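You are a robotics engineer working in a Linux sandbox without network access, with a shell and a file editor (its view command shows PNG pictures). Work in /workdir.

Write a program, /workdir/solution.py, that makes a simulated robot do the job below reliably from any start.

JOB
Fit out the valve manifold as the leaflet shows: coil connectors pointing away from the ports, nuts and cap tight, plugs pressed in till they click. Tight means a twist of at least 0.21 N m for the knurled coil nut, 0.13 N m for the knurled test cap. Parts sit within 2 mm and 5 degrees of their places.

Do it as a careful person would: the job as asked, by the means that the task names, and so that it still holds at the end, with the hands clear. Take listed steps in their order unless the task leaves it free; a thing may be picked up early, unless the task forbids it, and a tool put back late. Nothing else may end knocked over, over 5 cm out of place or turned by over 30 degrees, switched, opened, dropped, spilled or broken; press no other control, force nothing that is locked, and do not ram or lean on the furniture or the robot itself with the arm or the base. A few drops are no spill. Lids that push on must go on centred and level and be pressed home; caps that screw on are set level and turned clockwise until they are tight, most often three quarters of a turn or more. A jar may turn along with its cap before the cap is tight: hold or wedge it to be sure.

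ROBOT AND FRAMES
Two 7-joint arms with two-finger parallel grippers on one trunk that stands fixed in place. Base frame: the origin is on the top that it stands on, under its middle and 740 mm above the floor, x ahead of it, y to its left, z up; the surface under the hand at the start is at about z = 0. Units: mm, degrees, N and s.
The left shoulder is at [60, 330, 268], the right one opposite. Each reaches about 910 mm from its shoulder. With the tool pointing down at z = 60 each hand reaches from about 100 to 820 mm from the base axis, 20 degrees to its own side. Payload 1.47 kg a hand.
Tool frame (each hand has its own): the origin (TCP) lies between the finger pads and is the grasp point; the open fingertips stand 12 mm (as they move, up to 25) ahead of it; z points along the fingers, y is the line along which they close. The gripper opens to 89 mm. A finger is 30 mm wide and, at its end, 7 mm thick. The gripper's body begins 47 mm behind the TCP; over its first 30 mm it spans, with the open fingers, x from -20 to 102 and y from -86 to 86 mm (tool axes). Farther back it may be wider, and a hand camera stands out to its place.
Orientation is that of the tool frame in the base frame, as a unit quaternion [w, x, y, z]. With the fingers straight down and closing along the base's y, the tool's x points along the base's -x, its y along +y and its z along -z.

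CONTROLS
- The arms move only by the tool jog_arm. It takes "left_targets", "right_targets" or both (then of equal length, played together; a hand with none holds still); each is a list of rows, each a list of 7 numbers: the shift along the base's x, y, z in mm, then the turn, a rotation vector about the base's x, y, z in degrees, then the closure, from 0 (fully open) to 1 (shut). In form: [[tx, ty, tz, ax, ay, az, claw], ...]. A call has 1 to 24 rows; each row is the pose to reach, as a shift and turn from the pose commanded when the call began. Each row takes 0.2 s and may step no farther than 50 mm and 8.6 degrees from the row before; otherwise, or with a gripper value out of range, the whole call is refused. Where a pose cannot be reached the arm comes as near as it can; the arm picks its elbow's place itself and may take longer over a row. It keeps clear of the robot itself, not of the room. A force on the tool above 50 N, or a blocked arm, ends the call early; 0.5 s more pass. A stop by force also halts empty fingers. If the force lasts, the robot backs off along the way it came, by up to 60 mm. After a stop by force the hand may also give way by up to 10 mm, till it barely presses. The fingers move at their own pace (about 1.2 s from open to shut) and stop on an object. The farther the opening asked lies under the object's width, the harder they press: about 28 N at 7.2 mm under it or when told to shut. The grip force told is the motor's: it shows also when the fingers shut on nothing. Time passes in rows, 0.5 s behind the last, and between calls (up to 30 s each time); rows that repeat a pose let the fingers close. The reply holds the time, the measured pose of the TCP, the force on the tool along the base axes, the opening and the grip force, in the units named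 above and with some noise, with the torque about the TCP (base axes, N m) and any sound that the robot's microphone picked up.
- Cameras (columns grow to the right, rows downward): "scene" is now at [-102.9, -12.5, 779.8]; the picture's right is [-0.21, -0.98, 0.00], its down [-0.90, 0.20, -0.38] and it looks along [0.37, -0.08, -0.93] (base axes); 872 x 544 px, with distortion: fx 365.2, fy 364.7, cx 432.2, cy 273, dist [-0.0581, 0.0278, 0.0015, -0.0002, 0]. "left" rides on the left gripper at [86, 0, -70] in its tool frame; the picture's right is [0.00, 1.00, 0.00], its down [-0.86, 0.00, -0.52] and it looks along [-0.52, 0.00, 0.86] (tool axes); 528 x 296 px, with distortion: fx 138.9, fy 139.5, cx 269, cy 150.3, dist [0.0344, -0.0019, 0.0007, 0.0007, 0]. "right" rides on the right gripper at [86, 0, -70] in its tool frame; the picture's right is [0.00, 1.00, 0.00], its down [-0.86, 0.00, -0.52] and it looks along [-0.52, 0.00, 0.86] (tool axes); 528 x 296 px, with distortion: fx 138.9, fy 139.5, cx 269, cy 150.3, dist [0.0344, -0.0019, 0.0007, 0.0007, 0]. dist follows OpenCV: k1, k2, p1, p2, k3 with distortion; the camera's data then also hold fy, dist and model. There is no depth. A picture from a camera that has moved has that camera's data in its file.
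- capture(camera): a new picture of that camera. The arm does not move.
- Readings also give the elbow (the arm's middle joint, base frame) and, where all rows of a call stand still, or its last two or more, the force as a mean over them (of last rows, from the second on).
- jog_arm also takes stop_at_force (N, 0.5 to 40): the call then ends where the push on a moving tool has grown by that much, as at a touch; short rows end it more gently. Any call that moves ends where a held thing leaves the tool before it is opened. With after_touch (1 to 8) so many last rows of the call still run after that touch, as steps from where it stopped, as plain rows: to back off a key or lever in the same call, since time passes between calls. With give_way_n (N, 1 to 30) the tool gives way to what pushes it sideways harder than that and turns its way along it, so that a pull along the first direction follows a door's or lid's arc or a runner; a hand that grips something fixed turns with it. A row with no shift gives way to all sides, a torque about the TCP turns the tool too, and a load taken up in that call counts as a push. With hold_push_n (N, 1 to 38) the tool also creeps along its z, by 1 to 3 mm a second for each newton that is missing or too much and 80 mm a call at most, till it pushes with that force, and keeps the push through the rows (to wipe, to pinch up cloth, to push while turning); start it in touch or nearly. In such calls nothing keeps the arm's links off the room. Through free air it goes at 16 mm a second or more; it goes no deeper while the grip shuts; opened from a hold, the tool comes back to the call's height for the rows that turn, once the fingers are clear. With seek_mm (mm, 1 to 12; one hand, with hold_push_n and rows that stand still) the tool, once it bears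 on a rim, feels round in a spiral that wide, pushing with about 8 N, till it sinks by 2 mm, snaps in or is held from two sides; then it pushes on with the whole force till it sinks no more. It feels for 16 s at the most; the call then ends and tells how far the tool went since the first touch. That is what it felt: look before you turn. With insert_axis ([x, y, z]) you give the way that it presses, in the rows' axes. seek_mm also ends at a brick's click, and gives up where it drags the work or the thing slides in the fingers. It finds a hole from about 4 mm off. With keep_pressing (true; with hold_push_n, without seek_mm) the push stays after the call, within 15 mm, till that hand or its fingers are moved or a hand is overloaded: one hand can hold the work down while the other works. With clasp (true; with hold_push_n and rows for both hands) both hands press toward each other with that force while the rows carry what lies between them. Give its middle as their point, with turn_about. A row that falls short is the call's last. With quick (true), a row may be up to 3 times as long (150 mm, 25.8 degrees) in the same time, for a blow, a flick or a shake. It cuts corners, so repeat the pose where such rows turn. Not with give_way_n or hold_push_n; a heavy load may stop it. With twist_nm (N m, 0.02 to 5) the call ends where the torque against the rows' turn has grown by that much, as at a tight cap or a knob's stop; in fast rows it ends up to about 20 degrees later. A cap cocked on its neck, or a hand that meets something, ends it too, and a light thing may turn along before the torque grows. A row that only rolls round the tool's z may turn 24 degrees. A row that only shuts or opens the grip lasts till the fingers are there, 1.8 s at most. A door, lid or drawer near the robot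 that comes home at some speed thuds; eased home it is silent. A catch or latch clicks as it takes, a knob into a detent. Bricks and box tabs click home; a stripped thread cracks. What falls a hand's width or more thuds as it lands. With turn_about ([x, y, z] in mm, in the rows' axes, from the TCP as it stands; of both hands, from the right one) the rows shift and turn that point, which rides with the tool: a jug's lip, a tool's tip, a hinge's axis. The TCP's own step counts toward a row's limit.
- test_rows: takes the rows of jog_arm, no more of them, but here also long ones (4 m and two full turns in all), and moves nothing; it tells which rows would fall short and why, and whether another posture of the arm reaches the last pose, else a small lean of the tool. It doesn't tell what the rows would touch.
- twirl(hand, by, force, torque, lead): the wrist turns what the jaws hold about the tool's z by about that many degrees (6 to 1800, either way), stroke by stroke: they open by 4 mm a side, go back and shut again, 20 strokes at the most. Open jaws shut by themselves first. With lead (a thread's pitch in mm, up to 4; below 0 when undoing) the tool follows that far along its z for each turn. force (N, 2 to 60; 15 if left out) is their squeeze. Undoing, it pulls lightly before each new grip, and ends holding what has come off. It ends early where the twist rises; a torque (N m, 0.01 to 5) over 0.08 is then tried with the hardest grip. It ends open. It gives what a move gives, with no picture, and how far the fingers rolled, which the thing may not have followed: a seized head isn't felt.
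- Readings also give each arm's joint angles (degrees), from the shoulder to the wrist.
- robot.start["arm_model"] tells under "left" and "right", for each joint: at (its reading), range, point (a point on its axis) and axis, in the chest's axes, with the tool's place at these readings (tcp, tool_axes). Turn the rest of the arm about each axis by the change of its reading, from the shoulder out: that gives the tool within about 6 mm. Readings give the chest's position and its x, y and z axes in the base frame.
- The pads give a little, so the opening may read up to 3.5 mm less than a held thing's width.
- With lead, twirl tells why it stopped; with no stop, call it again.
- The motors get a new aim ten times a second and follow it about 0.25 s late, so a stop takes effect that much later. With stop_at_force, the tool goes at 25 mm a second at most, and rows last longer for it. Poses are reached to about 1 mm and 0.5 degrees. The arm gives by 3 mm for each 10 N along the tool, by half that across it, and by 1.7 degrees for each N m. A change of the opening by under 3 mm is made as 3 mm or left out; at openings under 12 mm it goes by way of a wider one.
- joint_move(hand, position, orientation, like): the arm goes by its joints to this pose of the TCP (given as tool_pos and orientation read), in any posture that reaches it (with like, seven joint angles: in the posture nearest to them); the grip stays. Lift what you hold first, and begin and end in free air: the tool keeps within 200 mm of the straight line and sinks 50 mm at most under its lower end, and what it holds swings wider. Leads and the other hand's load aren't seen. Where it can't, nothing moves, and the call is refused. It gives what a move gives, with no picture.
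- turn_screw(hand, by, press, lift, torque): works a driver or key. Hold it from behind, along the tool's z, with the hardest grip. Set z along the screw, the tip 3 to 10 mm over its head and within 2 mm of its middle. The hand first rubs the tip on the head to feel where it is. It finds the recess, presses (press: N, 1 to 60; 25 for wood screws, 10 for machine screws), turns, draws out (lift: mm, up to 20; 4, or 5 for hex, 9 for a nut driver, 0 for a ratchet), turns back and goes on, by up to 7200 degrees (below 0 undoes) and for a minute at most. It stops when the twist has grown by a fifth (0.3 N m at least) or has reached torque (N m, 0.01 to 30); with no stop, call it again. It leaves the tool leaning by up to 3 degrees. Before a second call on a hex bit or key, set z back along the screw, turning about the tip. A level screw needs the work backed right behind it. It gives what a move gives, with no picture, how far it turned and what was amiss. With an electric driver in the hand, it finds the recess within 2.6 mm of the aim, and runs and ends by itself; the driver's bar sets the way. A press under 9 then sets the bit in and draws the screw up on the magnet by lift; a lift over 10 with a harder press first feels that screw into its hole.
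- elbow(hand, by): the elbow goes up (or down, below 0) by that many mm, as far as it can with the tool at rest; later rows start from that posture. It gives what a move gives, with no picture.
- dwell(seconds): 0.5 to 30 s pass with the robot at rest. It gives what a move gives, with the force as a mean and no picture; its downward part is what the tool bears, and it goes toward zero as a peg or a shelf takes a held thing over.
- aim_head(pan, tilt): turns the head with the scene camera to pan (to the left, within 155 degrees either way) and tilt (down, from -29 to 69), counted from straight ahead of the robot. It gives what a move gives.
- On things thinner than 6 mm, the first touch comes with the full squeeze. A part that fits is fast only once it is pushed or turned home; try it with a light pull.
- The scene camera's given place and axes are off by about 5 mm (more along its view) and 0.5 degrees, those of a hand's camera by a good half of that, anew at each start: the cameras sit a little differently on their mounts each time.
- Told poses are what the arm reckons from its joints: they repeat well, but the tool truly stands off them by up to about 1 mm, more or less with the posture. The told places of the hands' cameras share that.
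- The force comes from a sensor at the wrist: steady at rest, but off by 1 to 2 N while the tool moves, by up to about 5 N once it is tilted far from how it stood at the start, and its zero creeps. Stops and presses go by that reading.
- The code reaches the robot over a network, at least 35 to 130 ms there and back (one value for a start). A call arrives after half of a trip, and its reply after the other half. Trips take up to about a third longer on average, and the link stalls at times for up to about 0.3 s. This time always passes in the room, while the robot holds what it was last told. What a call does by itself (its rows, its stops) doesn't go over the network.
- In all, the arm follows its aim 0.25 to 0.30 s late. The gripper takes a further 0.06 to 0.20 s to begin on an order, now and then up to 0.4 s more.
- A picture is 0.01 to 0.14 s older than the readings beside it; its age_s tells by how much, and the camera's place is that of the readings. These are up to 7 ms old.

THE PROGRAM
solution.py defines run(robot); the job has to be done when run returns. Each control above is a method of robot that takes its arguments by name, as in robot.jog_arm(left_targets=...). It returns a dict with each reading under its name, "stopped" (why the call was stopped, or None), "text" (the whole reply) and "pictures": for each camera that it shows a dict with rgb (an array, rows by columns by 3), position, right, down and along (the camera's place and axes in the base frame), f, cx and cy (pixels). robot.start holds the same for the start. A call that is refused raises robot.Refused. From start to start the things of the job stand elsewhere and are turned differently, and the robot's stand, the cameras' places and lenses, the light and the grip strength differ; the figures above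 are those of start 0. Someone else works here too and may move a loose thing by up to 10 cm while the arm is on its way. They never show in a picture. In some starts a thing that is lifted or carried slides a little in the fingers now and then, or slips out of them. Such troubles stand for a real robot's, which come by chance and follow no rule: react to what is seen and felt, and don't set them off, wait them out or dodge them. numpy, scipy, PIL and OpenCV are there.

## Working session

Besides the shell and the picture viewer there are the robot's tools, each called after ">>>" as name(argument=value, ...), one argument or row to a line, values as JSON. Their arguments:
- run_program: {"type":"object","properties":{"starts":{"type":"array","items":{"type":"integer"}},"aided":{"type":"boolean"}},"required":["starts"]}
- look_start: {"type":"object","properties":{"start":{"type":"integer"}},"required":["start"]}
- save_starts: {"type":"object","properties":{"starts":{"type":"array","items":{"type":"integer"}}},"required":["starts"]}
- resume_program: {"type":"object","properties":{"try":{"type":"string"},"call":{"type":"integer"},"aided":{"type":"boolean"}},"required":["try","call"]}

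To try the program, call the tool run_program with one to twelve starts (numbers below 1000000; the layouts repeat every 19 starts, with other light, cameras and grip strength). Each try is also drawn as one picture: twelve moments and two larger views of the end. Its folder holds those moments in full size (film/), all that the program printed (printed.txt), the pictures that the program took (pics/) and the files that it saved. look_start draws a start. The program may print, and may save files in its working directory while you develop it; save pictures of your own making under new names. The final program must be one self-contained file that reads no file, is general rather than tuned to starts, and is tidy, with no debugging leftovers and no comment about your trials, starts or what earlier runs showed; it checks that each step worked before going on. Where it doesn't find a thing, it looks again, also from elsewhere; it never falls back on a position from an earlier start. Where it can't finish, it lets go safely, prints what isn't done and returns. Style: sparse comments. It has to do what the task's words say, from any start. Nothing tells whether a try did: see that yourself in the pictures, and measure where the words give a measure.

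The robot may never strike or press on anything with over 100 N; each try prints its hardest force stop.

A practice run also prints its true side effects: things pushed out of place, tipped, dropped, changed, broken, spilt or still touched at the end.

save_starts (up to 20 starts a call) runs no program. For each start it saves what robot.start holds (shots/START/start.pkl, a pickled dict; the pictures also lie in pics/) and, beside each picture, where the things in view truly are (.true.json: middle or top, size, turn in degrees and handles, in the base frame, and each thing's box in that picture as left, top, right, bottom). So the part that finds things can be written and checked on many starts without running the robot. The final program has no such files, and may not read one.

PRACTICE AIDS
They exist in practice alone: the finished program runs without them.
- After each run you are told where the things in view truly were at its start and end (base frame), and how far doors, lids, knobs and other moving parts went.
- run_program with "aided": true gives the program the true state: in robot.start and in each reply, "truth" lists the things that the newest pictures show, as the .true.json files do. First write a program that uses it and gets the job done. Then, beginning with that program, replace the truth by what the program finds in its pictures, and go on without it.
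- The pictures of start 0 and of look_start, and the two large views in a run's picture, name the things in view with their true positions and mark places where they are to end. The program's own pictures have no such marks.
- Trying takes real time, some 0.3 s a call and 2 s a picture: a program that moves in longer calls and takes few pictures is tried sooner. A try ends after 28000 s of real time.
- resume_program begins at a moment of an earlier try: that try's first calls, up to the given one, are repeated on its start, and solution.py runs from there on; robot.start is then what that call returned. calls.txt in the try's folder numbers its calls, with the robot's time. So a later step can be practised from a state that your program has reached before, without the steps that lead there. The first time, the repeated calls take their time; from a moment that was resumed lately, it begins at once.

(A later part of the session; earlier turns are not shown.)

```bash
cd /workdir; cat src/c_arm.py src/d_bench.py
```

```text
class Arm:
    def __init__(self, robot, side):
        self.robot, self.side = robot, side
        self.sign = 1 if side == 'left' else -1
        self.state = robot.start
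        self.model = robot.start['arm_model'][side]
        self.shoulder = np.add(robot.start['chest position'], self.model['point'][0])
        self.base = self.shoulder[:2]
        self.opening = self.width
        self.camera_error = np.zeros(6)
        self.parked = False
        self.heard = ''
        self.held = None

    def read(self, name):
        return np.array(self.state[f'{self.side}_{name}'], float)

    @property
    def position(self):
        return self.read('tool_pos')

    @property
    def axes(self):
        return Rotation.from_quat(np.roll(self.read('orientation'), -1)).as_matrix()

    @property
    def width(self):
        return float(self.read('width'))

    @property
    def force(self):
        mean = self.state.get(f'{self.side}_mean force')
        return self.read('ft_force') if mean is None else np.array(mean, float)

    @property
    def pose(self):
        yaw, tilt, _ = Rotation.from_matrix(self.axes @ DOWN).as_euler('ZYX', degrees=True)
        rough = 180 + self.sign * self.read('joint angles')[6]
        swing = rough + wrap(yaw - bearing(self.position[:2] - self.base) - rough)
        return np.r_[self.position, swing, tilt]

    @property
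    def load(self):
        return self.held.placed(self.position, self.axes)

    @property
    def claw(self):
        return float(np.clip(1 - (self.opening - 1) / 87.8, 0, 1))

    def yaw(self, poses):
        return poses[..., 3] + bearing(poses[..., :2] - self.base)

    def frame(self, pose):
        return pose[:3], tool_axes(self.yaw(pose), pose[4])

    def swing(self, xy, yaw):
        return (yaw - bearing(np.asarray(xy) - self.base)) % 360

    def span(self, poses):
        """Distance from the shoulder to the wrist."""
        along = tool_axes(self.yaw(poses), poses[:, 4])[:, :, 2]
        back = self.shoulder - poses[:, :3] + 247 * along
        ahead = (back * along).sum(1)
        return np.hypot(ahead, np.maximum(norm(back - ahead[:, None] * along) - 76, 0))

    def hulls(self):
        return [self.position + piece @ self.axes.T for piece in hand_solids(self.width)]

    def call(self, name, **arguments):
        self.state = getattr(self.robot, name)(**arguments)
        self.heard += str(self.state.get('heard') or '')
        self.parked = False
        return self.state['stopped']

    def jog(self, rows, **options):
        return self.call('jog_arm', **{f'{self.side}_targets': np.asarray(rows, float).tolist()}, **options)

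    def shift(self, offset, step=45.0, **options):
        """Moves by an offset from the commanded pose and settles."""
        count = int(np.clip(np.ceil(norm(offset) / step), 1, 22))
        shares = np.minimum(np.arange(1, count + 3) / count, 1)
        return self.jog([[*(share * np.asarray(offset)), 0, 0, 0, self.claw] for share in shares], **options)

    def turn(self, angle, pivot=None, step=23.5, **options):
        """Turns about the upright line through the TCP, or through the pivot, once the fingers are set."""
        if pivot is not None:
            step, options['turn_about'] = min(step, 8.2), [*(pivot[:2] - self.position[:2]), 0]
        angles = np.linspace(0, angle, int(np.ceil(abs(angle) / step)) + 1)
        return self.jog([[0, 0, 0, 0, 0, turn, self.claw] for turn in [*angles, angle]], **options)

    def grip(self, opening, offset=None):
        """Sets the fingers, after a small shift if one is given."""
        rows = [] if offset is None else [[*offset, 0, 0, 0, self.claw]] * 2
        if opening != self.opening:
            self.opening = opening
            self.jog(rows + [[*(np.zeros(3) if offset is None else offset), 0, 0, 0, self.claw]])

    def sample(self, waypoints, step=44.0):
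        """Poses along the waypoints, no more than one row apart."""
        poses, last = [], self.pose
        for pose in np.asarray(waypoints, float):
            fine = last + np.linspace(0, 1, 21)[:, None] * (pose - last)
            turn = 20 * np.abs(np.diff(np.unwrap(self.yaw(fine), period=360))).max()
            count = int(max(norm(pose[:3] - last[:3]) / step, np.hypot(turn, pose[4] - last[4]) / 7.6)) + 1
            poses += [last + (pose - last) * (i + 1) / count for i in range(count)]
            last = pose
        return np.array(poses)

    def rows(self, poses, position, axes):
        turns = Rotation.from_matrix(tool_axes(self.yaw(poses), poses[:, 4]) @ axes.T).as_rotvec(degrees=True)
        for i in range(1, len(turns)):
            other = turns[i] * (1 - 360 / max(norm(turns[i]), 1e-6))
            if norm(other - turns[i - 1]) < norm(turns[i] - turns[i - 1]):
                turns[i] = other
        return np.c_[poses[:, :3] - position, turns, np.full(len(poses), self.claw)]

    def follow(self, waypoints, step=44.0, **options):
        """Runs through the waypoints; True if the hand got to the last one."""
        poses = self.sample(waypoints, step)
        poses = np.vstack([poses, poses[-1]])
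        position, axes = self.position, self.axes
        for part in np.array_split(poses, np.ceil(len(poses) / 22)):
            if self.jog(self.rows(part, position, axes), **options):
                return False
            position, axes = self.frame(part[-1])
        error = self.pose - poses[-1]
        return norm(error[:3]) < 3 and norm(error[3:]) < 3

    def can_follow(self, waypoints):
        poses = self.sample(waypoints)
        keep = np.unique(np.linspace(0, len(poses) - 1, 24).round().astype(int))
        rows = self.rows(poses, self.position, self.axes)[keep]
        try:
            return 'fall short' not in self.robot.test_rows(**{f'{self.side}_targets': rows.tolist()})['text']
        except self.robot.Refused:
            return False

    def route(self, goal):
        """Waypoints up, along the lane between the bases and the leaflet, and down to the goal."""
        start, goal = self.pose, np.asarray(goal, float)
        height = max(TRAVEL_Z, min(start[2], goal[2]))
        over_start, over_goal = start.copy(), goal.copy()
        over_start[2], over_goal[2] = max(start[2], height), max(goal[2], height)
        if norm(goal[:2] - start[:2]) < 130 and norm(goal[3:] - start[3:]) < 25:
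            middle = []
        else:
            middle = [np.r_[np.clip(pose[0], *LANE), pose[1:]] for pose in (over_start, over_goal)]
        return [over_start, *middle, over_goal, goal]

    def rise(self):
        if self.position[2] < TRAVEL_Z - 5:
            self.shift([0, 0, TRAVEL_Z - self.position[2]])

    def travel(self, goal):
        return self.follow(self.route(goal))

    def straighten(self):
        """Brings the elbow back above the line from the base to the hand."""
        joints = self.read('joint angles')
        if self.read('elbow')[2] < 480 or abs(joints[4]) > 25:
            pose = self.pose
            like = [-self.sign * bearing(pose[:2] - self.base), -10, 0, 120, 0, 70, self.sign * (pose[3] - 180)]
            try:
                self.call('joint_move', hand=self.side, position=self.position.tolist(),
                          orientation=self.read('orientation').tolist(), like=[float(q) for q in like])
            except self.robot.Refused:
                pass

    def park(self):
        if not self.parked:
            self.travel([LANE[0], self.base[1] + 310 * self.sign, 250, 180, 0])
            self.straighten()
            self.parked = True



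@dataclass(frozen=True)
class Handling:
    width: float
    fingertips: float
    opening: float
    release: float
    seat: float
    entry: float
    thread: float = 0.0
    torque: float = 0.0


# Gripped width, fingertip height over the part's foot, openings, foot height when home and when entering.
HANDLING = {
    'coil': Handling(38, 22, 54, 46, 43, 97),
    'nut': Handling(28, 3, 44, 35, 87, 97, thread=7.8, torque=0.3),
    'cap': Handling(22, 3, 38, 29, 51.3, 63, thread=6.2, torque=0.2),
    'plug': Handling(15, 12.5, 32, 19, 26, DECK),
}
OVER_CONNECTOR = 38.0
LEAFLET_STEPS = [
    *(('coil', colour, stem) for colour, stem in zip(('grey', 'green', 'grey'), STEMS)),
    *(('nut', 'grey', stem) for stem in STEMS),
    ('cap', 'yellow', TEST_POINT),
    *(('plug', colour, port) for colour, port in zip(('red', 'blue', 'yellow', 'yellow'), PORTS)),
]
# Distances that the hand needs from each kind of thing, and that it would like to have.
CLEARANCE = {'leaflet': (0, 40), 'column': (4, 30), 'shoulder': (0, 30), 'mast': (3, 25), 'manifold': (1, 6)}


class Bench:
    """What is known of the table, and the ways of looking at it."""

    def __init__(self, robot):
        self.robot = robot
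        self.arms = [Arm(robot, 'left'), Arm(robot, 'right')]
        self.mast = Thing('mast', np.zeros(3), spin(robot.start['head pan, tilt'][0]))
        self.fixtures = [self.mast, *(Thing('column', np.r_[arm.base, 0]) for arm in self.arms)]
        self.manifold = None
        self.loose, self.filled = [], []

    @property
    def fitted(self):
        return [self.on_manifold(seat) for seat in self.filled]

    def on_manifold(self, seat):
        return seat.placed(self.manifold.origin, self.manifold.axes)

    def use(self, arm):
        for other in self.arms:
            if other is not arm:
                other.park()

    def pan(self, angle):
        if abs(angle - self.mast.yaw) > 10:
            self.robot.aim_head(pan=float(angle), tilt=64)
            self.mast.axes = spin(angle)

    def make_room(self, part):
        """Turns the bracket under the head's mast away from a part that lies close to it."""
        if norm(part.origin[:2]) < 170:
            direction = bearing(part.origin)
            self.pan(direction - np.copysign(90, direction))

    def view(self, arm=None, screens=None):
        camera = arm.side if arm else 'scene'
        picture = self.robot.capture(camera=camera)['pictures'][camera]
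        hulls = [hull for thing in (self.fixtures + self.fitted if screens is None else screens) for hull in thing.hulls()]
        for other in self.arms:
            hulls += [hull for index, hull in enumerate(other.hulls()) if other is not arm or index not in (1, 2)]
        return View(picture, arm.camera_error if arm else np.zeros(6), hulls)

    def survey(self):
        self.use(None)
        for pan in (self.mast.yaw, 0, 30, -30):
            self.pan(pan)
            view = self.view()
            manifold = find_manifold(view)
            if manifold.score > 0.8:
                break
        else:
            raise Failure('the manifold was not found')
        self.manifold = fit_manifold([view], manifold, False)[0]
        leaflet = find_leaflet(view)
        self.fixtures += [leaflet] * bool(leaflet.score > 0.3)
        found = [self.calibrate(arm) for arm in self.arms]
        self.manifold = max(found, key=lambda thing: thing.score)
        self.fixtures.append(self.manifold)
        self.note(View(view.picture, screens=[hull for thing in self.fixtures for hull in thing.hulls()]))

    def calibrate(self, arm):
        """Learns how the hand camera sits on its mount by looking at the manifold from several sides."""
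        self.use(arm)
        x, y = np.clip(self.manifold.origin[0] + 55, *LANE), self.manifold.origin[1]
        views = []
        for z, swing in ((TRAVEL_Z, 180), (TRAVEL_Z, 280), (140, 230), (140, 130), (TRAVEL_Z, 80)):
            arm.follow([[x, y, z, swing, 0]] if views else arm.route([x, y, z, swing, 0]))
            views.append(self.view(arm))
        manifold, arm.camera_error = fit_manifold(views, self.manifold, True)
        if manifold.score < 40:
            raise Failure(f'the {arm.side} hand camera does not see the manifold')
        return manifold

    def track_manifold(self, arm):
        """Measures the manifold anew from where the hand is; it can slide on the table."""
        view = self.view(arm, self.fitted + ([arm.load] if arm.held else []))
        seen = fit_manifold([view], self.manifold, False)[0]
        print('track', seen.score, seen.origin, seen.yaw, seen.origin - self.manifold.origin)
        if seen.score < 30:
            raise Mishap('the manifold is not where it was')
        self.manifold.origin, self.manifold.axes = seen.origin, seen.axes
        return view

    def note(self, view):
        """Brings the list of loose parts up to date with a picture."""
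        kept = []
        for part in self.loose:
            visible = view.open_at(view.project(part.centre)) and view.covers(part.centre)
            if not visible or view.grain(part.centre) > max(1.25 * part.grain, 2.0):
                kept.append(part)
        fresh = [part for part in find_parts(view)
                 if -70 < part.origin[0] < 560 and abs(part.origin[1] - self.manifold.origin[1]) < 680]
        self.loose = kept + [part for part in fresh if all(norm(part.centre - old.centre) > 22 for old in kept)]

    def matching(self, seat, score):
        return [part for part in self.loose if (part.kind, part.colour) == (seat.kind, seat.colour) and part.score > score]

    def lookouts(self):
        """Takes one new look after another, first with the head and then with the hands."""
        self.use(None)
        for pan in (0, 50, -50):
            self.pan(pan)
            yield self.view()
        for x, y, swing in ((230, 0, 180), (330, 480, 180), (150, 690, 180), (380, 150, 240)):
            for arm in self.arms:
                self.use(arm)
                arm.travel([x, y * arm.sign, 280, 180 + (swing - 180) * arm.sign, 0])
                yield self.view(arm)

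    def find(self, seat):
        """The loose parts that could go on this seat, the convincing ones if there are any."""
        sure = 0.55 if seat.colour != 'grey' else 0.7
        if not self.matching(seat, sure):
            for view in self.lookouts():
                self.note(view)
                if self.matching(seat, sure):
                    break
        parts = self.matching(seat, sure) or self.matching(seat, 0.0)
        if not parts:
            raise Failure('the part was not found')
        return parts


@dataclass
class Move:
    cost: float
    arm: Arm = None
    part: Thing = None
    target: Thing = None
    pick: np.ndarray = None
    place: np.ndarray = None
    stroke: float = 0.0


class Planner:
    """Chooses the arm and the hand poses that take a part to its place with the most room to spare."""

    def __init__(self, bench):
        self.bench = bench
        self.tested = []

    @staticmethod
    def grasps(arm, thing, tilt):
        handling = HANDLING[thing.kind]
        yaws, heights = bearing(thing.origin[:2] - arm.base) + np.linspace(*SWING, 21), np.full(21, handling.fingertips)
        if thing.kind == 'coil':
            yaws, heights = thing.yaw + np.array([0, 180, 90, 270]), np.repeat([handling.fingertips, OVER_CONNECTOR], 2)
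        pinch = np.array([-0.15 * tilt, 0, fingertip(handling.width)])
        heights = heights + (15 - abs(pinch[0])) * abs(heading(tilt)[1])
        positions = thing.origin + np.outer(heights, [0, 0, 1]) - tool_axes(yaws, tilt) @ pinch
        return np.c_[positions, arm.swing(positions[:, :2], yaws), np.full(len(yaws), tilt)]

    def costs(self, arm, poses, opening, part):
        span, off_middle = arm.span(poses), np.abs(poses[:, 3] - 180) / (180 - SWING[0])
        costs = (np.maximum(150 - span, 0) / 30) ** 2 + (np.maximum(span - 600, 0) / 30) ** 2 + 0.2 * off_middle ** 4
        costs[(span < 100) | (span > 650) | (off_middle > 1.04)] = np.inf
        for tested_arm, pose, reached in self.tested:
            if tested_arm is arm and not reached:
                costs += np.where(self.alike(poses, pose), np.inf, 0.4 * (norm(poses[:, :3] - pose[:3]) < 25))
        live = np.isfinite(costs)
        if not live.any():
            return costs
        axes = tool_axes(arm.yaw(poses[live]), poses[live, 4])
        points = poses[live, None, :3] + hand_points(opening) @ axes.transpose(0, 2, 1)
        shoulders = [Thing('shoulder', np.r_[other.base, 0]) for other in self.bench.arms if other is not arm]
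        fitted = self.bench.fitted
        for thing in self.bench.fixtures + shoulders + fitted + self.bench.loose:
            least, ample = CLEARANCE.get(thing.kind, (0.5, 4) if thing in fitted else (1.5, 14))
            if thing is part or thing.distance(poses[:, :3]).min() > (350 if thing.kind in CLEARANCE else 120):
                continue
            top = max(hull[:, 2].max() for hull in thing.hulls())
            low = points[:, points[..., 2].min(0) < top + ample]
            gap = thing.distance(low).min(1, initial=np.inf)
            costs[live] += np.where(gap < least, np.inf, 1.5 * np.clip((ample - gap) / (ample - least), 0, 1) ** 2)
        return costs

    @staticmethod
    def alike(poses, pose):
        apart = np.abs(poses - pose)
        return (norm(apart[..., :3]) < 20) & (apart[..., 3] < 22) & (apart[..., 4] < 4)

    def options(self, thing, part, placing):
        """For each arm and tilt: the poses at the thing, their costs, and the stroke that turning is free for."""
        handling, table = HANDLING[thing.kind], {}
        seated = placing and thing.origin[2] > 1
        for arm in self.bench.arms:
            for tilt in (0, -12, -20, -30, 15, 28):
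                poses, stroke = self.grasps(arm, thing, tilt), 0.0
                costs = self.costs(arm, poses, handling.release if placing else handling.opening, part)
                if seated and handling.thread:
                    strokes = np.zeros(len(poses))
                    for i in range(1, len(poses)):
                        free = max(costs[i - 1:i + 1]) < costs.min() + 1.5
                        strokes[i] = free * (strokes[i - 1] + poses[i, 3] - poses[i - 1, 3])
                    stroke = strokes.max()
                    costs = np.where((strokes == stroke) & (stroke > 50), costs.min() + 60 / max(stroke, 1), np.inf)
                if thing.kind == 'coil':
                    costs[2:] += np.inf if seated or abs(tilt) > 15 else 0.5 + 0.04 * abs(tilt)
                lean = (0.15 if handling.thread else 0.06) if seated else 0.012
                table[arm, tilt] = poses, costs + lean * abs(tilt), stroke
        return table

    @staticmethod
    def pair(part, target, picks, places):
        best = Move(np.inf)
        for (arm, tilt), (poses, costs, _) in picks.items():
            goals, goal_costs, stroke = places[arm, tilt]
            totals = costs[:, None] + goal_costs + 0.25 * arm.parked
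            if part.kind == 'coil':
                totals[~np.eye(4, dtype=bool)] = np.inf
            totals += 0.0003 * np.abs(poses[:, None, 3] - goals[:, 3])
            i, j = np.unravel_index(totals.argmin(), totals.shape)
            if totals[i, j] < best.cost:
                best = Move(totals[i, j], arm, part, target, poses[i], goals[j], stroke)
        return best

    def spots(self, part):
        """The part as it would stand on some free places of the table."""
        grid = np.array([(x, y, 0.0) for x in range(220, 400, 40) for y in range(-420, 421, 30)])
        things = [thing for thing in self.bench.fixtures + self.bench.loose if thing is not part]
        room = np.min([thing.distance(grid + [0, 0, 2]) for thing in things], 0)
        merit = np.minimum(room, 75) - 0.03 * norm(grid - part.origin * [1, 1, 0]) - 0.05 * np.abs(grid[:, 1])
        spots = []
        for _ in range(3):
            spots.append(grid[merit.argmax()])
            merit[norm(grid - spots[-1]) < 130] = -np.inf
        yaws = (0, 90, -90) if part.kind == 'coil' else (0,)
        return [Thing(part.kind, spot, spin(yaw), part.colour) for spot in spots for yaw in yaws]

    def best(self, parts, seat):
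        """The cheapest move to the seat, or to a free spot where the part can be gripped anew."""
        places = self.options(seat, None, True)
        picks = {part: self.options(part, part, False) for part in parts}
        best = min((self.pair(part, seat, picks[part], places) for part in parts), key=lambda move: move.cost)

        def least(table):
            return min(costs.min() for _, costs, _ in table.values())

        part = min(parts, key=lambda part: least(picks[part]))
        if best.cost > least(picks[part]) + least(places) + 1.1:
            for spot in self.spots(part):
                move = self.pair(part, spot, picks[part], self.options(spot, part, True))
                move.cost += 0.8 + self.pair(spot, seat, self.options(spot, part, False), places).cost
                best = min(best, move, key=lambda move: move.cost)
        return best

    def reaches(self, arm, pose, stroke=0.0):
        for tested_arm, tested, reached in self.tested:
            if tested_arm is arm and self.alike(pose, tested):
                return reached
        reached = arm.can_follow([*arm.route(pose), pose - [0, 0, 0, stroke, 0]])
        self.tested.append((arm, pose, reached))
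        return reached

    def plan(self, parts, seat):
        self.bench.make_room(min(parts, key=lambda part: norm(part.origin)))
        for _ in range(14):
            move = self.best(parts, seat)
            if np.isinf(move.cost):
                break
            self.bench.use(move.arm)
            if self.reaches(move.arm, move.pick) and self.reaches(move.arm, move.place, move.stroke):
                return move
        raise Mishap('no hand has room to take the part to its place')
```

```bash
cd /workdir; cat src/e_job.py src/dev.py build.sh sh.sh
```

```text
class Fitter:
    def __init__(self, robot):
        self.bench = Bench(robot)
        self.planner = Planner(self.bench)

    def approach(self, seat):
        """Looks down on a part for the seat and plans its move from what is seen there."""
        move = self.planner.plan(self.bench.find(seat), seat)
        move.arm.grip(HANDLING[seat.kind].opening)
        move.arm.travel(raised(move.pick, TRAVEL_Z - move.pick[2]))
        self.bench.note(self.bench.view(move.arm))
        near = [part for part in self.bench.matching(seat, 0) if norm(part.origin - move.part.origin) < 25]
        if not near:
            raise Mishap('the part is not where it was seen')
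        return self.planner.plan(near, seat)

    def grasp(self, move):
        arm, handling = move.arm, HANDLING[move.part.kind]
        arm.grip(handling.opening)
        if not arm.travel(raised(move.pick, 45)):
            self.planner.tested.insert(0, (arm, move.pick, False))
            raise Mishap('the hand did not get over the part')
        view = self.bench.view(arm)
        self.bench.loose.remove(move.part)
        part = rate([view], fit([view], move.part, (5.0, 3.0, 1.5, 1.5)))
        print('hover', part.kind, part.colour, part.score, part.origin, part.yaw, part.origin - move.part.origin)
        if part.score < 0.45 or norm(part.origin - move.part.origin) > 6 or part.colour != move.part.colour:
            raise Mishap('the part is not where it was seen')
        pose = self.aim(arm, move.pick, move.part.relative(*arm.frame(move.pick)), part)
        if not arm.follow([raised(pose, 30), pose], stop_at_force=6):
            raise Mishap('the hand met something on its way down')
        arm.grip(0)
        if abs(arm.width - handling.width) > 3:
            raise Mishap('the fingers did not close on the part')
        arm.held = part.relative(arm.position, arm.axes)
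        arm.held.origin[1] = 0

    @staticmethod
    def aim(arm, pose, held, target):
        """The pose near this one at which the held thing stands on the target."""
        yaw = arm.yaw(pose)
        if target.kind == 'coil':
            yaw += wrap(target.yaw - held.placed(*arm.frame(pose)).yaw)
        position = target.origin - tool_axes(yaw, pose[4]) @ held.origin
        return np.r_[position, arm.swing(position[:2], yaw), pose[4]]

    @staticmethod
    def check_grip(arm):
        if abs(arm.width - HANDLING[arm.held.kind].width) > 5:
            arm.held = None
            raise Mishap('the part slipped out of the fingers')

    def carry(self, arm, pose, direct=False):
        arrived = arm.follow([pose] if direct else arm.route(pose))
        self.check_grip(arm)
        if not arrived:
            raise Mishap('the hand did not get to its place')

    @staticmethod
    def release(arm):
        arm.grip(HANDLING[arm.held.kind].release)
        arm.held = None
        arm.rise()

    def set_down(self, arm, pose, spot):
        goal = self.aim(arm, pose, arm.held, spot)
        self.carry(arm, raised(goal, 20))
        arm.shift([0, 0, -26], stop_at_force=4)
        self.release(arm)
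        self.bench.loose.append(Thing(spot.kind, spot.origin, spot.axes, spot.colour, 1.0, 1.0))

    def install(self, move, seat):
        arm, handling = move.arm, HANDLING[seat.kind]
        lift = handling.entry - handling.seat + 14
        goal = self.aim(arm, move.place, arm.held, move.target)
        self.carry(arm, raised(goal, max(lift, 150 - goal[2])))
        self.bench.track_manifold(arm)
        target = self.bench.on_manifold(seat)
        goal = self.aim(arm, move.place, arm.held, target)
        self.carry(arm, raised(goal, lift), direct=True)
        arm.heard = ''
        arm.follow([raised(goal, lift - 6), raised(goal, -3)], stop_at_force=10 if seat.kind == 'coil' else 6)
        self.check_grip(arm)
        print('touch', arm.position - goal[:3])
        if handling.thread:
            self.start_thread(arm, goal, move.stroke)
            self.tighten(arm, goal, target, move.stroke)
        elif seat.kind == 'plug':
            self.press(arm, goal)
        else:
            self.slide(arm, goal)
        self.release(arm)
        self.bench.filled.append(seat)
        self.bench.view(arm)

    def seek(self, arm):
        """Feels around for the opening that the part may have missed."""
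        arm.jog([[0, 0, 0, 0, 0, 0, arm.claw]] * 3, hold_push_n=9, seek_mm=4, insert_axis=[0, 0, -1])
        self.check_grip(arm)

    @staticmethod
    def is_fast(arm):
        """Tries the part with a light pull."""
        height, pull = arm.position[2], 3.5 + 0.3 * max(arm.force[2], 0)
        arm.shift([0, 0, pull])
        fast = arm.position[2] < height + 1.5 and arm.force[2] < -2.5
        arm.shift([0, 0, -3.5])
        return fast

    def slide(self, arm, goal):
        if arm.position[2] > goal[2] + 12:
            self.seek(arm)
            arm.shift([0, 0, goal[2] - 3 - arm.position[2]], stop_at_force=10)
        if arm.position[2] > goal[2] + 12:
            raise Mishap('the coil did not go down over its stem')

    def press(self, arm, goal):
        if 'snap' not in arm.heard and arm.position[2] > goal[2] + 5:
            self.seek(arm)
        for _ in range(12):
            if 'snap' in arm.heard or arm.force[2] > 28:
                break
            arm.shift([0, 0, -2], step=1)
        fast = self.is_fast(arm)
        print('plug', arm.heard, fast, arm.position[2] - goal[2])
        if not fast and 'snap' not in arm.heard:
            raise Mishap('the plug did not click home')

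    def start_thread(self, arm, goal, stroke):
        """Turns the part under a light push until it holds against a pull."""
        angle = min(stroke, 170)
        for attempt in range(3):
            if attempt:
                arm.shift([0, 0, 8])
                arm.turn(angle, arm.load.origin)
                arm.shift([0, 0, -16], stop_at_force=6)
            if attempt or arm.position[2] > goal[2] + HANDLING[arm.held.kind].thread + 1.3:
                self.seek(arm)
            arm.shift([0, 0, -1.8])
            arm.turn(-angle, arm.load.origin)
            self.check_grip(arm)
            if self.is_fast(arm):
                return
            print('NOT FAST')
        raise Mishap('the thread did not catch')

    def tighten(self, arm, goal, target, stroke):
        """Screws the part down stroke by stroke, then slowly up to its torque."""
        handling, leaning = HANDLING[target.kind], abs(goal[4]) > 1
        stroke = min(stroke, 170) if leaning else stroke
        target = Thing(target.kind, np.r_[arm.load.origin[:2], target.origin[2]])
        arm.held = target.relative(*arm.frame(self.planner.grasps(arm, target, goal[4])[0]))
        snug, turned = False, 0
        for _ in range(36):
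            pivot = target.origin if leaning else None
            arm.opening = handling.release
            arm.turn(min(goal[3] - arm.pose[3], 50 if snug else 360), pivot)
            arm.grip(0, 0.8 * (raised(self.aim(arm, arm.pose, arm.held, target), 1.5)[:3] - arm.position))
            self.check_grip(arm)
            start, centre = arm.pose[3], arm.load.origin
            if snug:
                stopped = arm.turn(-50, pivot, step=2.5, twist_nm=handling.torque)
            else:
                stopped = arm.turn(-stroke, pivot, twist_nm=0.08)
            turned += start - arm.pose[3]
            if snug and stopped:
                print('tight', turned, arm.read('moment')[2])
                return
            snug = bool(stopped)
            target.origin[:2] += 0.5 * ((centre + arm.load.origin) / 2 - target.origin)[:2]
        raise Failure('it does not get tight')

    def recover(self):
        for arm in self.bench.arms:
            if arm.parked:
                continue
            if arm.held is None:
                arm.grip(max(arm.opening, arm.width + 6, 30))
            arm.rise()
            if arm.held is not None:
                part = arm.load
                spot = self.planner.spots(part)[0]
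                self.set_down(arm, np.r_[spot.origin, arm.pose[3:]], spot.moved(np.r_[0, 0, 0, 0, 0, part.yaw]))
            self.bench.note(self.bench.view(arm))

    def fit(self, kind, colour, place):
        seat = Thing(kind, np.r_[place, HANDLING[kind].seat], colour=colour)
        for _ in range(8):
            try:
                target = self.bench.on_manifold(seat)
                move = self.approach(target)
                print('move', kind, colour, move.arm.side, round(move.cost, 2), move.pick, move.place, move.stroke, move.target is target)
                self.grasp(move)
                if move.target is target:
                    return self.install(move, seat)
                self.set_down(move.arm, move.place, move.target)
            except Mishap as mishap:
                trouble = mishap
                print('MISHAP', mishap)
                self.recover()
        raise Failure(trouble)


def run(robot):
    fitter, steps = Fitter(robot), list(LEAFLET_STEPS)
    try:
        fitter.bench.survey()
        while steps:
            fitter.fit(*steps[0])
            steps.pop(0)
    except (Failure, Mishap) as failure:
        print(f'Stopped because {failure}. Not done:', ', '.join(f'{colour} {kind}' for kind, colour, _ in steps))
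    fitter.bench.use(None)

# ---------------------------------------------------------------- development harness
import builtins, pickle, time, traceback, zlib
np.set_printoptions(suppress=True, precision=1, linewidth=220)
_out = open('out.txt', 'w')
def log(*a): builtins.print(*a, file=_out, flush=True)
def print(*a):
    log('>>', *a)
    if str(a[0]).startswith(('MISHAP', 'Stopped', 'NOT')): builtins.print(*a)
class Spy:
    def __init__(s, robot):
        s._r = robot; s.start = robot.start; s.Refused = robot.Refused; s.last = dict(robot.start); s.pics = []; s.n = 0; s.t0 = time.time()
    def __getattr__(s, name):
        def f(**k):
            t = time.time(); s.n += 1
            try: r = getattr(s._r, name)(**k)
            except s.Refused as e:
                log('#%d' % s.n, name, 'REFUSED', e); raise
            if name == 'capture':
                s.pics.append({**{a: b for a, b in s.last.items() if a not in ('pictures', 'arm_model', 'text', 'truth')}, **r, 'n': s.n})
                log('#%d' % s.n, 'capture', k['camera'], 'pic', len(s.pics) - 1)
                if 'truth' in r and k['camera'] != 'scene':
                    P = np.array(s.last[k['camera'] + '_tool_pos'])
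                    for t in r['truth']:
                        if norm(P[:2] - t['centre'][:2]) < 30 and 'manifold' not in t['name']: log('   truth', t['name'], t['centre'], 'rel', t['centre'] - P, 'yaw', t['yaw'], 'tilt', t['tilt'], t['foot_top_z'])
            elif name == 'aim_head':
                log('#%d' % s.n, 'head', k)
            elif name == 'test_rows':
                log('#%d' % s.n, 'test', list(k)[0][0], r['text'].replace(' hand would fall short', '').replace('the arm would ', '').replace(' mm and 0.0 degrees', '')[:260])
            else:
                s.last = r
                h = k.get('hand') or ('left' if 'left_targets' in k else 'right')
                q = r[h + '_orientation']; R = Rotation.from_quat(np.roll(q, -1)).as_matrix()
                e = Rotation.from_matrix(R @ DOWN).as_euler('ZYX', degrees=True)
                log('#%d' % s.n, name[:3], h[0], 't%.0f' % r['clock'], r[h + '_tool_pos'], 'yaw %.1f tilt %.1f' % tuple(e[:2]), 'F', r.get(h + '_mean force') or r[h + '_ft_force'], 'Mz', r[h + '_moment'][2], 'w', r[h + '_width'],
                    'q', np.round(r[h + '_joint angles']).astype(int).tolist(), {a: b for a, b in k.items() if 'targets' not in a and a not in ('hand', 'position', 'orientation', 'like', 'turn_about')} or '', r.get('heard') or '', (r['stopped'] or '')[:100], r.get('fingers rolled', ''))
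            return r
        return f
    def dump(s):
        open('log.pkz', 'wb').write(zlib.compress(pickle.dumps(s.pics), 1)); log('real time %.0f' % (time.time() - s.t0))
_run = run
def run(robot):
    spy = Spy(robot)
    try: _run(spy)
    except Exception:
        log(traceback.format_exc()); builtins.print(traceback.format_exc()[-300:])
    spy.dump()
#!/bin/bash
# usage: build.sh final | dev [extra.py]
cd /workdir
if [ "$1" = final ]; then cat src/[a-e]_*.py > solution.py; else cat src/[a-e]_*.py $2 src/dev.py $3 > solution.py; fi
cat src/[a-e]_*.py > lib.py
python -m py_compile solution.py && wc -l solution.py
#!/bin/bash
# sh.sh run pattern before after
grep -E -B$3 -A$4 -- "$2" runs/$1/out.txt | sed -E 's/ q \[[^]]*\]//; s/stopped in row ([0-9]+) \((left|right) hand\): the (force|torque).*/STOP\1 \3/; s/ tilt -?0\.[0-9]//; s/ jog//; s/, / /g; s/(knurled|solenoid|port) //' | cut -c1-${5:-150}
```

```bash
cd /workdir; for s in 1 2 6 13 16; do echo == $s; grep -E '^>> (plug|tight|MISHAP|NOT|Stopped)|real time' runs/019_start$s/out.txt | cut -c1-110; tail -2 runs/019_start$s/out.txt | head -1 | cut -c1-40; done
```

```text
== 1
>> MISHAP the part is not where it was seen
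>> tight 2013.4843407690362 -0.09
>> tight 2017.7605550401386 -0.1
>> tight 2005.3270609051265 -0.1
>> tight 972.7777877772597 -0.04
>> plug snap True 0.29979257740596665
>> plug snap True 0.2946341642496719
>> plug snap True -0.3965022931928317
>> plug snap True -0.4000000000000057
real time 1493
#414 joi r t915 [320.1, -639.8, 250.3] y
== 2
>> tight 2094.468199566997 -0.13
>> tight 2016.7783367233383 0.0
>> tight 2016.9238907471095 -0.1
>> tight 979.7607668557417 -0.11
>> plug snap True 0.4000000000000057
>> plug snap True -0.09999999999999432
>> plug snap True 0.3004851488422844
>> plug snap True 0.1018326121556612
real time 1407
#381 jog r t847 [320.4, -640.7, 250.2] y
== 6
>> tight 2025.7400414501926 -0.09
>> tight 2014.087058907636 -0.11
>> tight 2005.646476847981 -0.16
>> tight 977.7074793915535 -0.11
>> plug snap True -0.09417217511033016
>> plug snap True 0.3073481934543594
>> plug snap True -0.19721107417427675
>> plug snappop False 2.2033407870098927
real time 1641
#436 joi l t970 [320.4, 640.7, 250.2] ya
== 13
>> MISHAP the part is not where it was seen
>> tight 2001.8712130823883 -0.21
>> tight 2022.543653197349 -0.16
>> tight 2018.5266617507405 -0.13
>> tight 962.8753579482402 -0.14
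>> plug snappop False 2.3863149769686345
>> plug snap True 0.10575413060523431
>> plug snap True 0.20031809591420568
>> plug snap True 0.8004413173888523
real time 1456
#395 jog r t861 [320.3, -639.0, 250.0] y
== 16
>> MISHAP the part is not where it was seen
>> MISHAP the part is not where it was seen
>> MISHAP the part is not where it was seen
>> MISHAP the part is not where it was seen
>> tight 2038.0306358197406 -0.14
>> tight 2024.6168164076753 -0.14
>> tight 2030.326705277836 -0.1
>> tight 965.4099174146461 -0.09
>> MISHAP the fingers did not close on the part
>> plug snap True 0.30099076384085777
>> plug snap True 0.10142843385118283
>> plug snap True 0.19929814727669992
>> plug snap True -0.19990117524640283
real time 1677
#474 joi l t1013 [320.1, 639.9, 248.9] y
```

```bash
cd /workdir; for s in 4 14 10; do echo == $s; grep -E '^>> (move|MISHAP|NOT|Stopped)|real time| test .*row' runs/019_start$s/out.txt | grep -v 'within reach' | cut -c1-260 | tail -32; done
```

```text
== 4
#29 test r every row is in reach
#30 test r every row is in reach
>> move coil grey right 0.04 [399.4 175.   46.1 187.    0. ] [291.8 213.4  89.1 113.1   0. ] 0.0 True
#47 test l every row is in reach
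#48 test l every row is in reach
#53 test l every row is in reach
>> move coil green left 1.66 [118.6 203.8  50.3 109.3 -30. ] [380.  -38.1  50.3 139.  -30. ] 0.0 False
#63 test l every row is in reach
#64 test l every row is in reach
>> move coil green left 0.03 [381.5 -31.   46.1 137.5   0. ] [292.9 150.5  89.1 217.9   0. ] 0.0 True
>> MISHAP no hand has room to take the part to its place
>> MISHAP no hand has room to take the part to its place
>> MISHAP no hand has room to take the part to its place
>> MISHAP no hand has room to take the part to its place
>> MISHAP no hand has room to take the part to its place
>> MISHAP no hand has room to take the part to its place
>> MISHAP no hand has room to take the part to its place
>> MISHAP no hand has room to take the part to its place
>> Stopped because no hand has room to take the part to its place. Not done: grey coil, grey nut, grey nut, grey nut, yellow cap, red plug, blue plug, yellow plug, yellow plug
real time 247
== 14
>> move coil green right 1.3 [225.1 227.3  46.1 132.6   0. ] [291.   51.3  89.1 301.3   0. ] 0.0 True
#70 test r every row is in reach
#71 test r every row is in reach
#76 test r every row is in reach
#77 test r every row is in reach
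>> move coil grey right 2.54 [102.1  -2.   62.1  90.3   0. ] [ 300.  -150.    62.1  233.1    0. ] 0.0 False
#87 test r every row is in reach
#88 test r every row is in reach
>> move coil grey right 0.01 [ 300.6 -147.2   46.1  141.3    0. ] [290.9 -11.2  89.1 125.9   0. ] 0.0 True
#103 test r every row is in reach
#104 test r every row is in reach
>> move nut grey right 0.3 [379.5 -12.7  27.8 152.    0. ] [291.3 113.2 114.8 320.    0. ] 280.0 True
#151 test r every row is in reach
#152 test r every row is in reach
>> move nut grey right 1.52 [  86.2 -150.9   30.3  124.9  -12. ] [ 343.  -181.6   30.3  124.5  -12. ] 0.0 False
#165 test r every row is in reach
#166 test r every row is in reach
>> move nut grey right 0.28 [ 339.8 -178.7   27.8  236.     0. ] [290.2  50.2 114.8 320.    0. ] 280.0 True
#213 test r right: row 22, 23, 24 (row 22: meet the robot's body; short by 3.0; another posture of the arm reaches the last pose)
#214 test r right: row 23, 24 (row 23: meet the robot's body; short by 42.0; another posture of the arm reaches the last pose)
#217 test l left: row 20, 21, 22, 23, 24 (row 20: meet the other arm; short by 23.0 mm and 2.0 degrees; another posture of the arm reaches the last pose)
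#218 test l left: row 20, 21, 22, 23, 24 (row 20: meet the other arm; short by 17.0 mm and 2.0 degrees; another posture of the arm reaches the last pose)
>> MISHAP no hand has room to take the part to its place
>> MISHAP no hand has room to take the part to its place
>> MISHAP no hand has room to take the part to its place
>> MISHAP no hand has room to take the part to its place
>> MISHAP no hand has room to take the part to its place
>> MISHAP no hand has room to take the part to its place
>> MISHAP no hand has room to take the part to its place
>> MISHAP no hand has room to take the part to its place
>> Stopped because no hand has room to take the part to its place. Not done: grey nut, yellow cap, red plug, blue plug, yellow plug, yellow plug
real time 905
== 10
#29 test r every row is in reach
#30 test r every row is in reach
>> move coil grey right 0.01 [395.6 192.4  46.1 152.9   0. ] [290.2  11.6  89.1 123.7   0. ] 0.0 True
#46 test r every row is in reach
#47 test r every row is in reach
>> move coil green right 0.8 [ 30.2 105.5  46.1 136.7   0. ] [289.5 -50.9  89.1 309.2   0. ] 0.0 True
#65 test l every row is in reach
#66 test l every row is in reach
>> move coil grey left 0.02 [424.4 330.5  46.1 248.7   0. ] [ 289.5 -112.3   89.1  242.3    0. ] 0.0 True
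>> MISHAP the part slipped out of the fingers
#77 test l every row is in reach
#81 test l every row is in reach
>> move coil grey left 0.02 [460.4 317.5  46.1 249.5   0. ] [ 289.5 -112.3   89.1  242.3    0. ] 0.0 True
>> MISHAP the fingers did not close on the part
#89 test l every row is in reach
>> move coil grey left 0.02 [463.6 317.5  46.1 247.5   0. ] [ 289.5 -112.3   89.1  242.3    0. ] 0.0 True
>> MISHAP the fingers did not close on the part
>> move coil grey left 0.02 [464.5 317.6  46.1 247.9   0. ] [ 289.5 -112.3   89.1  242.3    0. ] 0.0 True
>> MISHAP the fingers did not close on the part
>> move coil grey left 0.02 [464.6 317.8  46.1 248.9   0. ] [ 289.5 -112.3   89.1  242.3    0. ] 0.0 True
>> MISHAP the fingers did not close on the part
>> move coil grey left 0.03 [464.9 317.7  46.1 257.7   0. ] [ 289.5 -112.3   89.1  242.3    0. ] 0.0 True
>> MISHAP the part is not where it was seen
#128 test l every row is in reach
#132 test l every row is in reach
>> move coil grey left 0.03 [382.9 339.2  46.1 256.5   0. ] [ 289.5 -112.3   89.1  242.3    0. ] 0.0 True
>> MISHAP the fingers did not close on the part
#143 test l every row is in reach
>> move coil grey left 0.12 [387.7 339.   46.1 122.7   0. ] [ 289.5 -112.3   89.1   62.3    0. ] 0.0 True
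>> MISHAP the hand met something on its way down
>> Stopped because the hand met something on its way down. Not done: grey coil, grey nut, grey nut, grey nut, yellow cap, red plug, blue plug, yellow plug, yellow plug
real time 353
```

```bash
cd /workdir; ./sh.sh 019_start6 'snappop' 12 6 170; echo; ./sh.sh 019_start13 '>> plug' 7 0 170
```

```text
#422 l t942 [338.3 392.8 40.9] yaw 107.6 tilt 15.0 F [-0.7 -0.1 0.6] Mz 0.03 w 31.6 {'stop_at_force': 6}   
#423 l t943 [338.3 392.8 40.8] yaw 107.6 tilt 15.0 F [-0.64 0.03 0.63] Mz 0.03 w 14.8    
#424 l t948 [188.0 227.0 150.0] yaw 13.9 tilt 15.1 F [-0.2 1.0 -0.7] Mz 0.05 w 14.8    
#425 capture left pic 63
   truth plug [184.0 226.0 121.0] rel [ -4.  -1. -29.] yaw -142.0 tilt 0 [109.0 132.0]
>> track 69.0 [215.2 299.6   0. ] 0.1828331048820599 [0.1 0.1 0. ]
#426 l t949 [188.1 226.4 89.7] yaw 13.5 tilt 14.7 F [-0.1 0.7 -0.7] Mz 0.05 w 14.8    
#427 l t950 [188.5 226.2 75.1] yaw 13.4 tilt 15.3 F [-0.9 1.5 0.5] Mz 0.05 w 14.8 {'stop_at_force': 6}  STOP2 force
>> touch [ 0.3 -0.4  8.3]
#428 l t955 [187.5 227.4 66.8] yaw 13.4 tilt 15.2 F [-2.46 3.21 5.67] Mz 0.05 w 14.8 {'hold_push_n': 9 'seek_mm': 4 'insert_axis': [0 0 -1]} snap stopped in row 3 (left h
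#429 l t956 [187.2 227.5 72.0] yaw 13.4 tilt 15.2 F [0.21 0.61 -2.1] Mz 0.05 w 14.8  pop  
#430 l t957 [187.2 227.6 69.0] yaw 13.4 tilt 15.2 F [-0.17 0.71 -0.65] Mz 0.05 w 14.8    
>> plug snappop False 2.2033407870098927
#431 l t958 [187.2 227.6 68.9] yaw 13.4 tilt 15.2 F [-0.18 0.73 -0.58] Mz 0.05 w 18.3    
#432 l t960 [187.3 227.0 174.5] yaw 13.4 tilt 15.2 F [-0.37 0.85 -0.07] Mz 0.03 w 18.8    
#433 capture left pic 64
   truth plug [183.0 226.0 39.0] rel [  -4.3   -1.  -135.5] yaw -142.0 tilt 0 [27.0 50.0]
#434 l t964 [319.7 426.7 211.3] yaw 134.3 tilt 7.9 F [-0.3 0.1 0.4] Mz -0.01 w 18.3    
#435 l t968 [320.2 640.4 250.2] yaw -129.9 F [-0.03 0.55 -0.01] Mz -0.01 w 18.3    

>> track 98.0 [266.6 250.    0. ] 0.0074508542961840216 [ 0.3 -0.1  0. ]
#326 l t727 [237.2 321.5 89.6] yaw -41.8 tilt 14.9 F [0.4 -0.3 0.1] Mz 0.0 w 14.9    
#327 l t729 [236.9 321.5 75.8] yaw -41.8 tilt 14.9 F [0.1 -0.4 2.6] Mz -0.01 w 14.9 {'stop_at_force': 6}  STOP2 force
>> touch [-0.3 -0.1  9. ]
#328 l t736 [235.4 322.6 66.5] yaw -42.1 tilt 16.2 F [-0.99 0.21 7.41] Mz -0.03 w 14.9 {'hold_push_n': 9 'seek_mm': 4 'insert_axis': [0 0 -1]} snap stopped in row 3 (left
#329 l t738 [235.4 322.4 72.7] yaw -42.2 tilt 16.1 F [1.97 -0.55 -4.01] Mz -0.01 w 14.9  pop  
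#330 l t739 [235.4 322.3 69.2] yaw -42.1 tilt 16.1 F [0.47 -0.26 0.27] Mz -0.01 w 14.9    
>> plug snappop False 2.3863149769686345
--
>> track 116.0 [266.8 250.1   0. ] -0.007160071451266638 [0.2 0.1 0. ]
#346 l t769 [236.8 291.4 88.6] yaw 54.9 tilt 15.0 F [0.1 0.0 -0.1] Mz -0.03 w 14.9    
#347 l t771 [236.9 291.5 74.1] yaw 54.4 tilt 15.1 F [-1.3 0.5 1.1] Mz -0.03 w 14.9 {'stop_at_force': 6}  STOP2 force
>> touch [ 0.2 -0.3  8. ]
#348 l t774 [235.6 292.4 66.1] yaw 54.3 tilt 15.2 F [-2.55 -0.02 5.35] Mz -0.05 w 14.9 {'hold_push_n': 9 'seek_mm': 4 'insert_axis': [0 0 -1]} snap stopped in row 3 (left
#349 l t776 [235.5 292.3 66.2] yaw 54.3 tilt 15.0 F [4.54 -0.94 -16.42] Mz 0.01 w 14.9    
#350 l t777 [235.5 292.3 66.2] yaw 54.3 tilt 15.1 F [1.83 -0.1 -7.33] Mz -0.02 w 14.9    
>> plug snap True 0.10575413060523431
--
   truth plug [234.0 211.0 124.0] rel [ -1.2   0.2 -25.6] yaw -64.0 tilt 0 [112.0 136.0]
>> track 87.0 [266.4 249.9   0. ] 0.010427797951837424 [-0.4 -0.2  0. ]
#366 l t805 [233.9 211.2 86.2] yaw 173.7 F [0.1 -0.5 -0.1] Mz -0.02 w 14.9    
#367 l t807 [234.7 211.0 63.3] yaw 173.6 F [1.7 -0.6 -3.6] Mz -0.03 w 14.9 {'stop_at_force': 6} snap STOP3 force
>> touch [0.1 0.1 0.2]
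#368 l t808 [234.6 211.0 63.3] yaw 173.6 F [5.57 -3.18 -13.32] Mz -0.02 w 14.9    
#369 l t809 [234.7 211.0 63.3] yaw 173.7 F [1.33 -0.97 -3.81] Mz -0.02 w 14.9    
>> plug snap True 0.20031809591420568
--
   truth plug [235.0 176.0 124.0] rel [  0.    0.2 -26. ] yaw 33.0 tilt 0 [113.0 136.0]
>> track 62.0 [265.2 249.1   0. ] 0.07606248494140311 [-1.2 -0.9  0. ]
#387 r t846 [233.6 174.4 85.4] yaw -178.9 F [-0.5 0.3 0.2] Mz 0.02 w 14.9    
#388 r t847 [233.0 175.8 64.2] yaw -179.4 F [1.8 6.8 -12.0] Mz 0.03 w 14.9 {'stop_at_force': 6} snap STOP3 force
>> touch [-0.7  0.8  0.7]
#389 r t849 [233.0 175.8 64.3] yaw -179.4 F [3.15 10.98 -18.01] Mz 0.0 w 14.9    
#390 r t850 [233.0 175.9 64.3] yaw -179.4 F [1.26 5.61 -11.35] Mz 0.0 w 14.9    
>> plug snap True 0.8004413173888523
```

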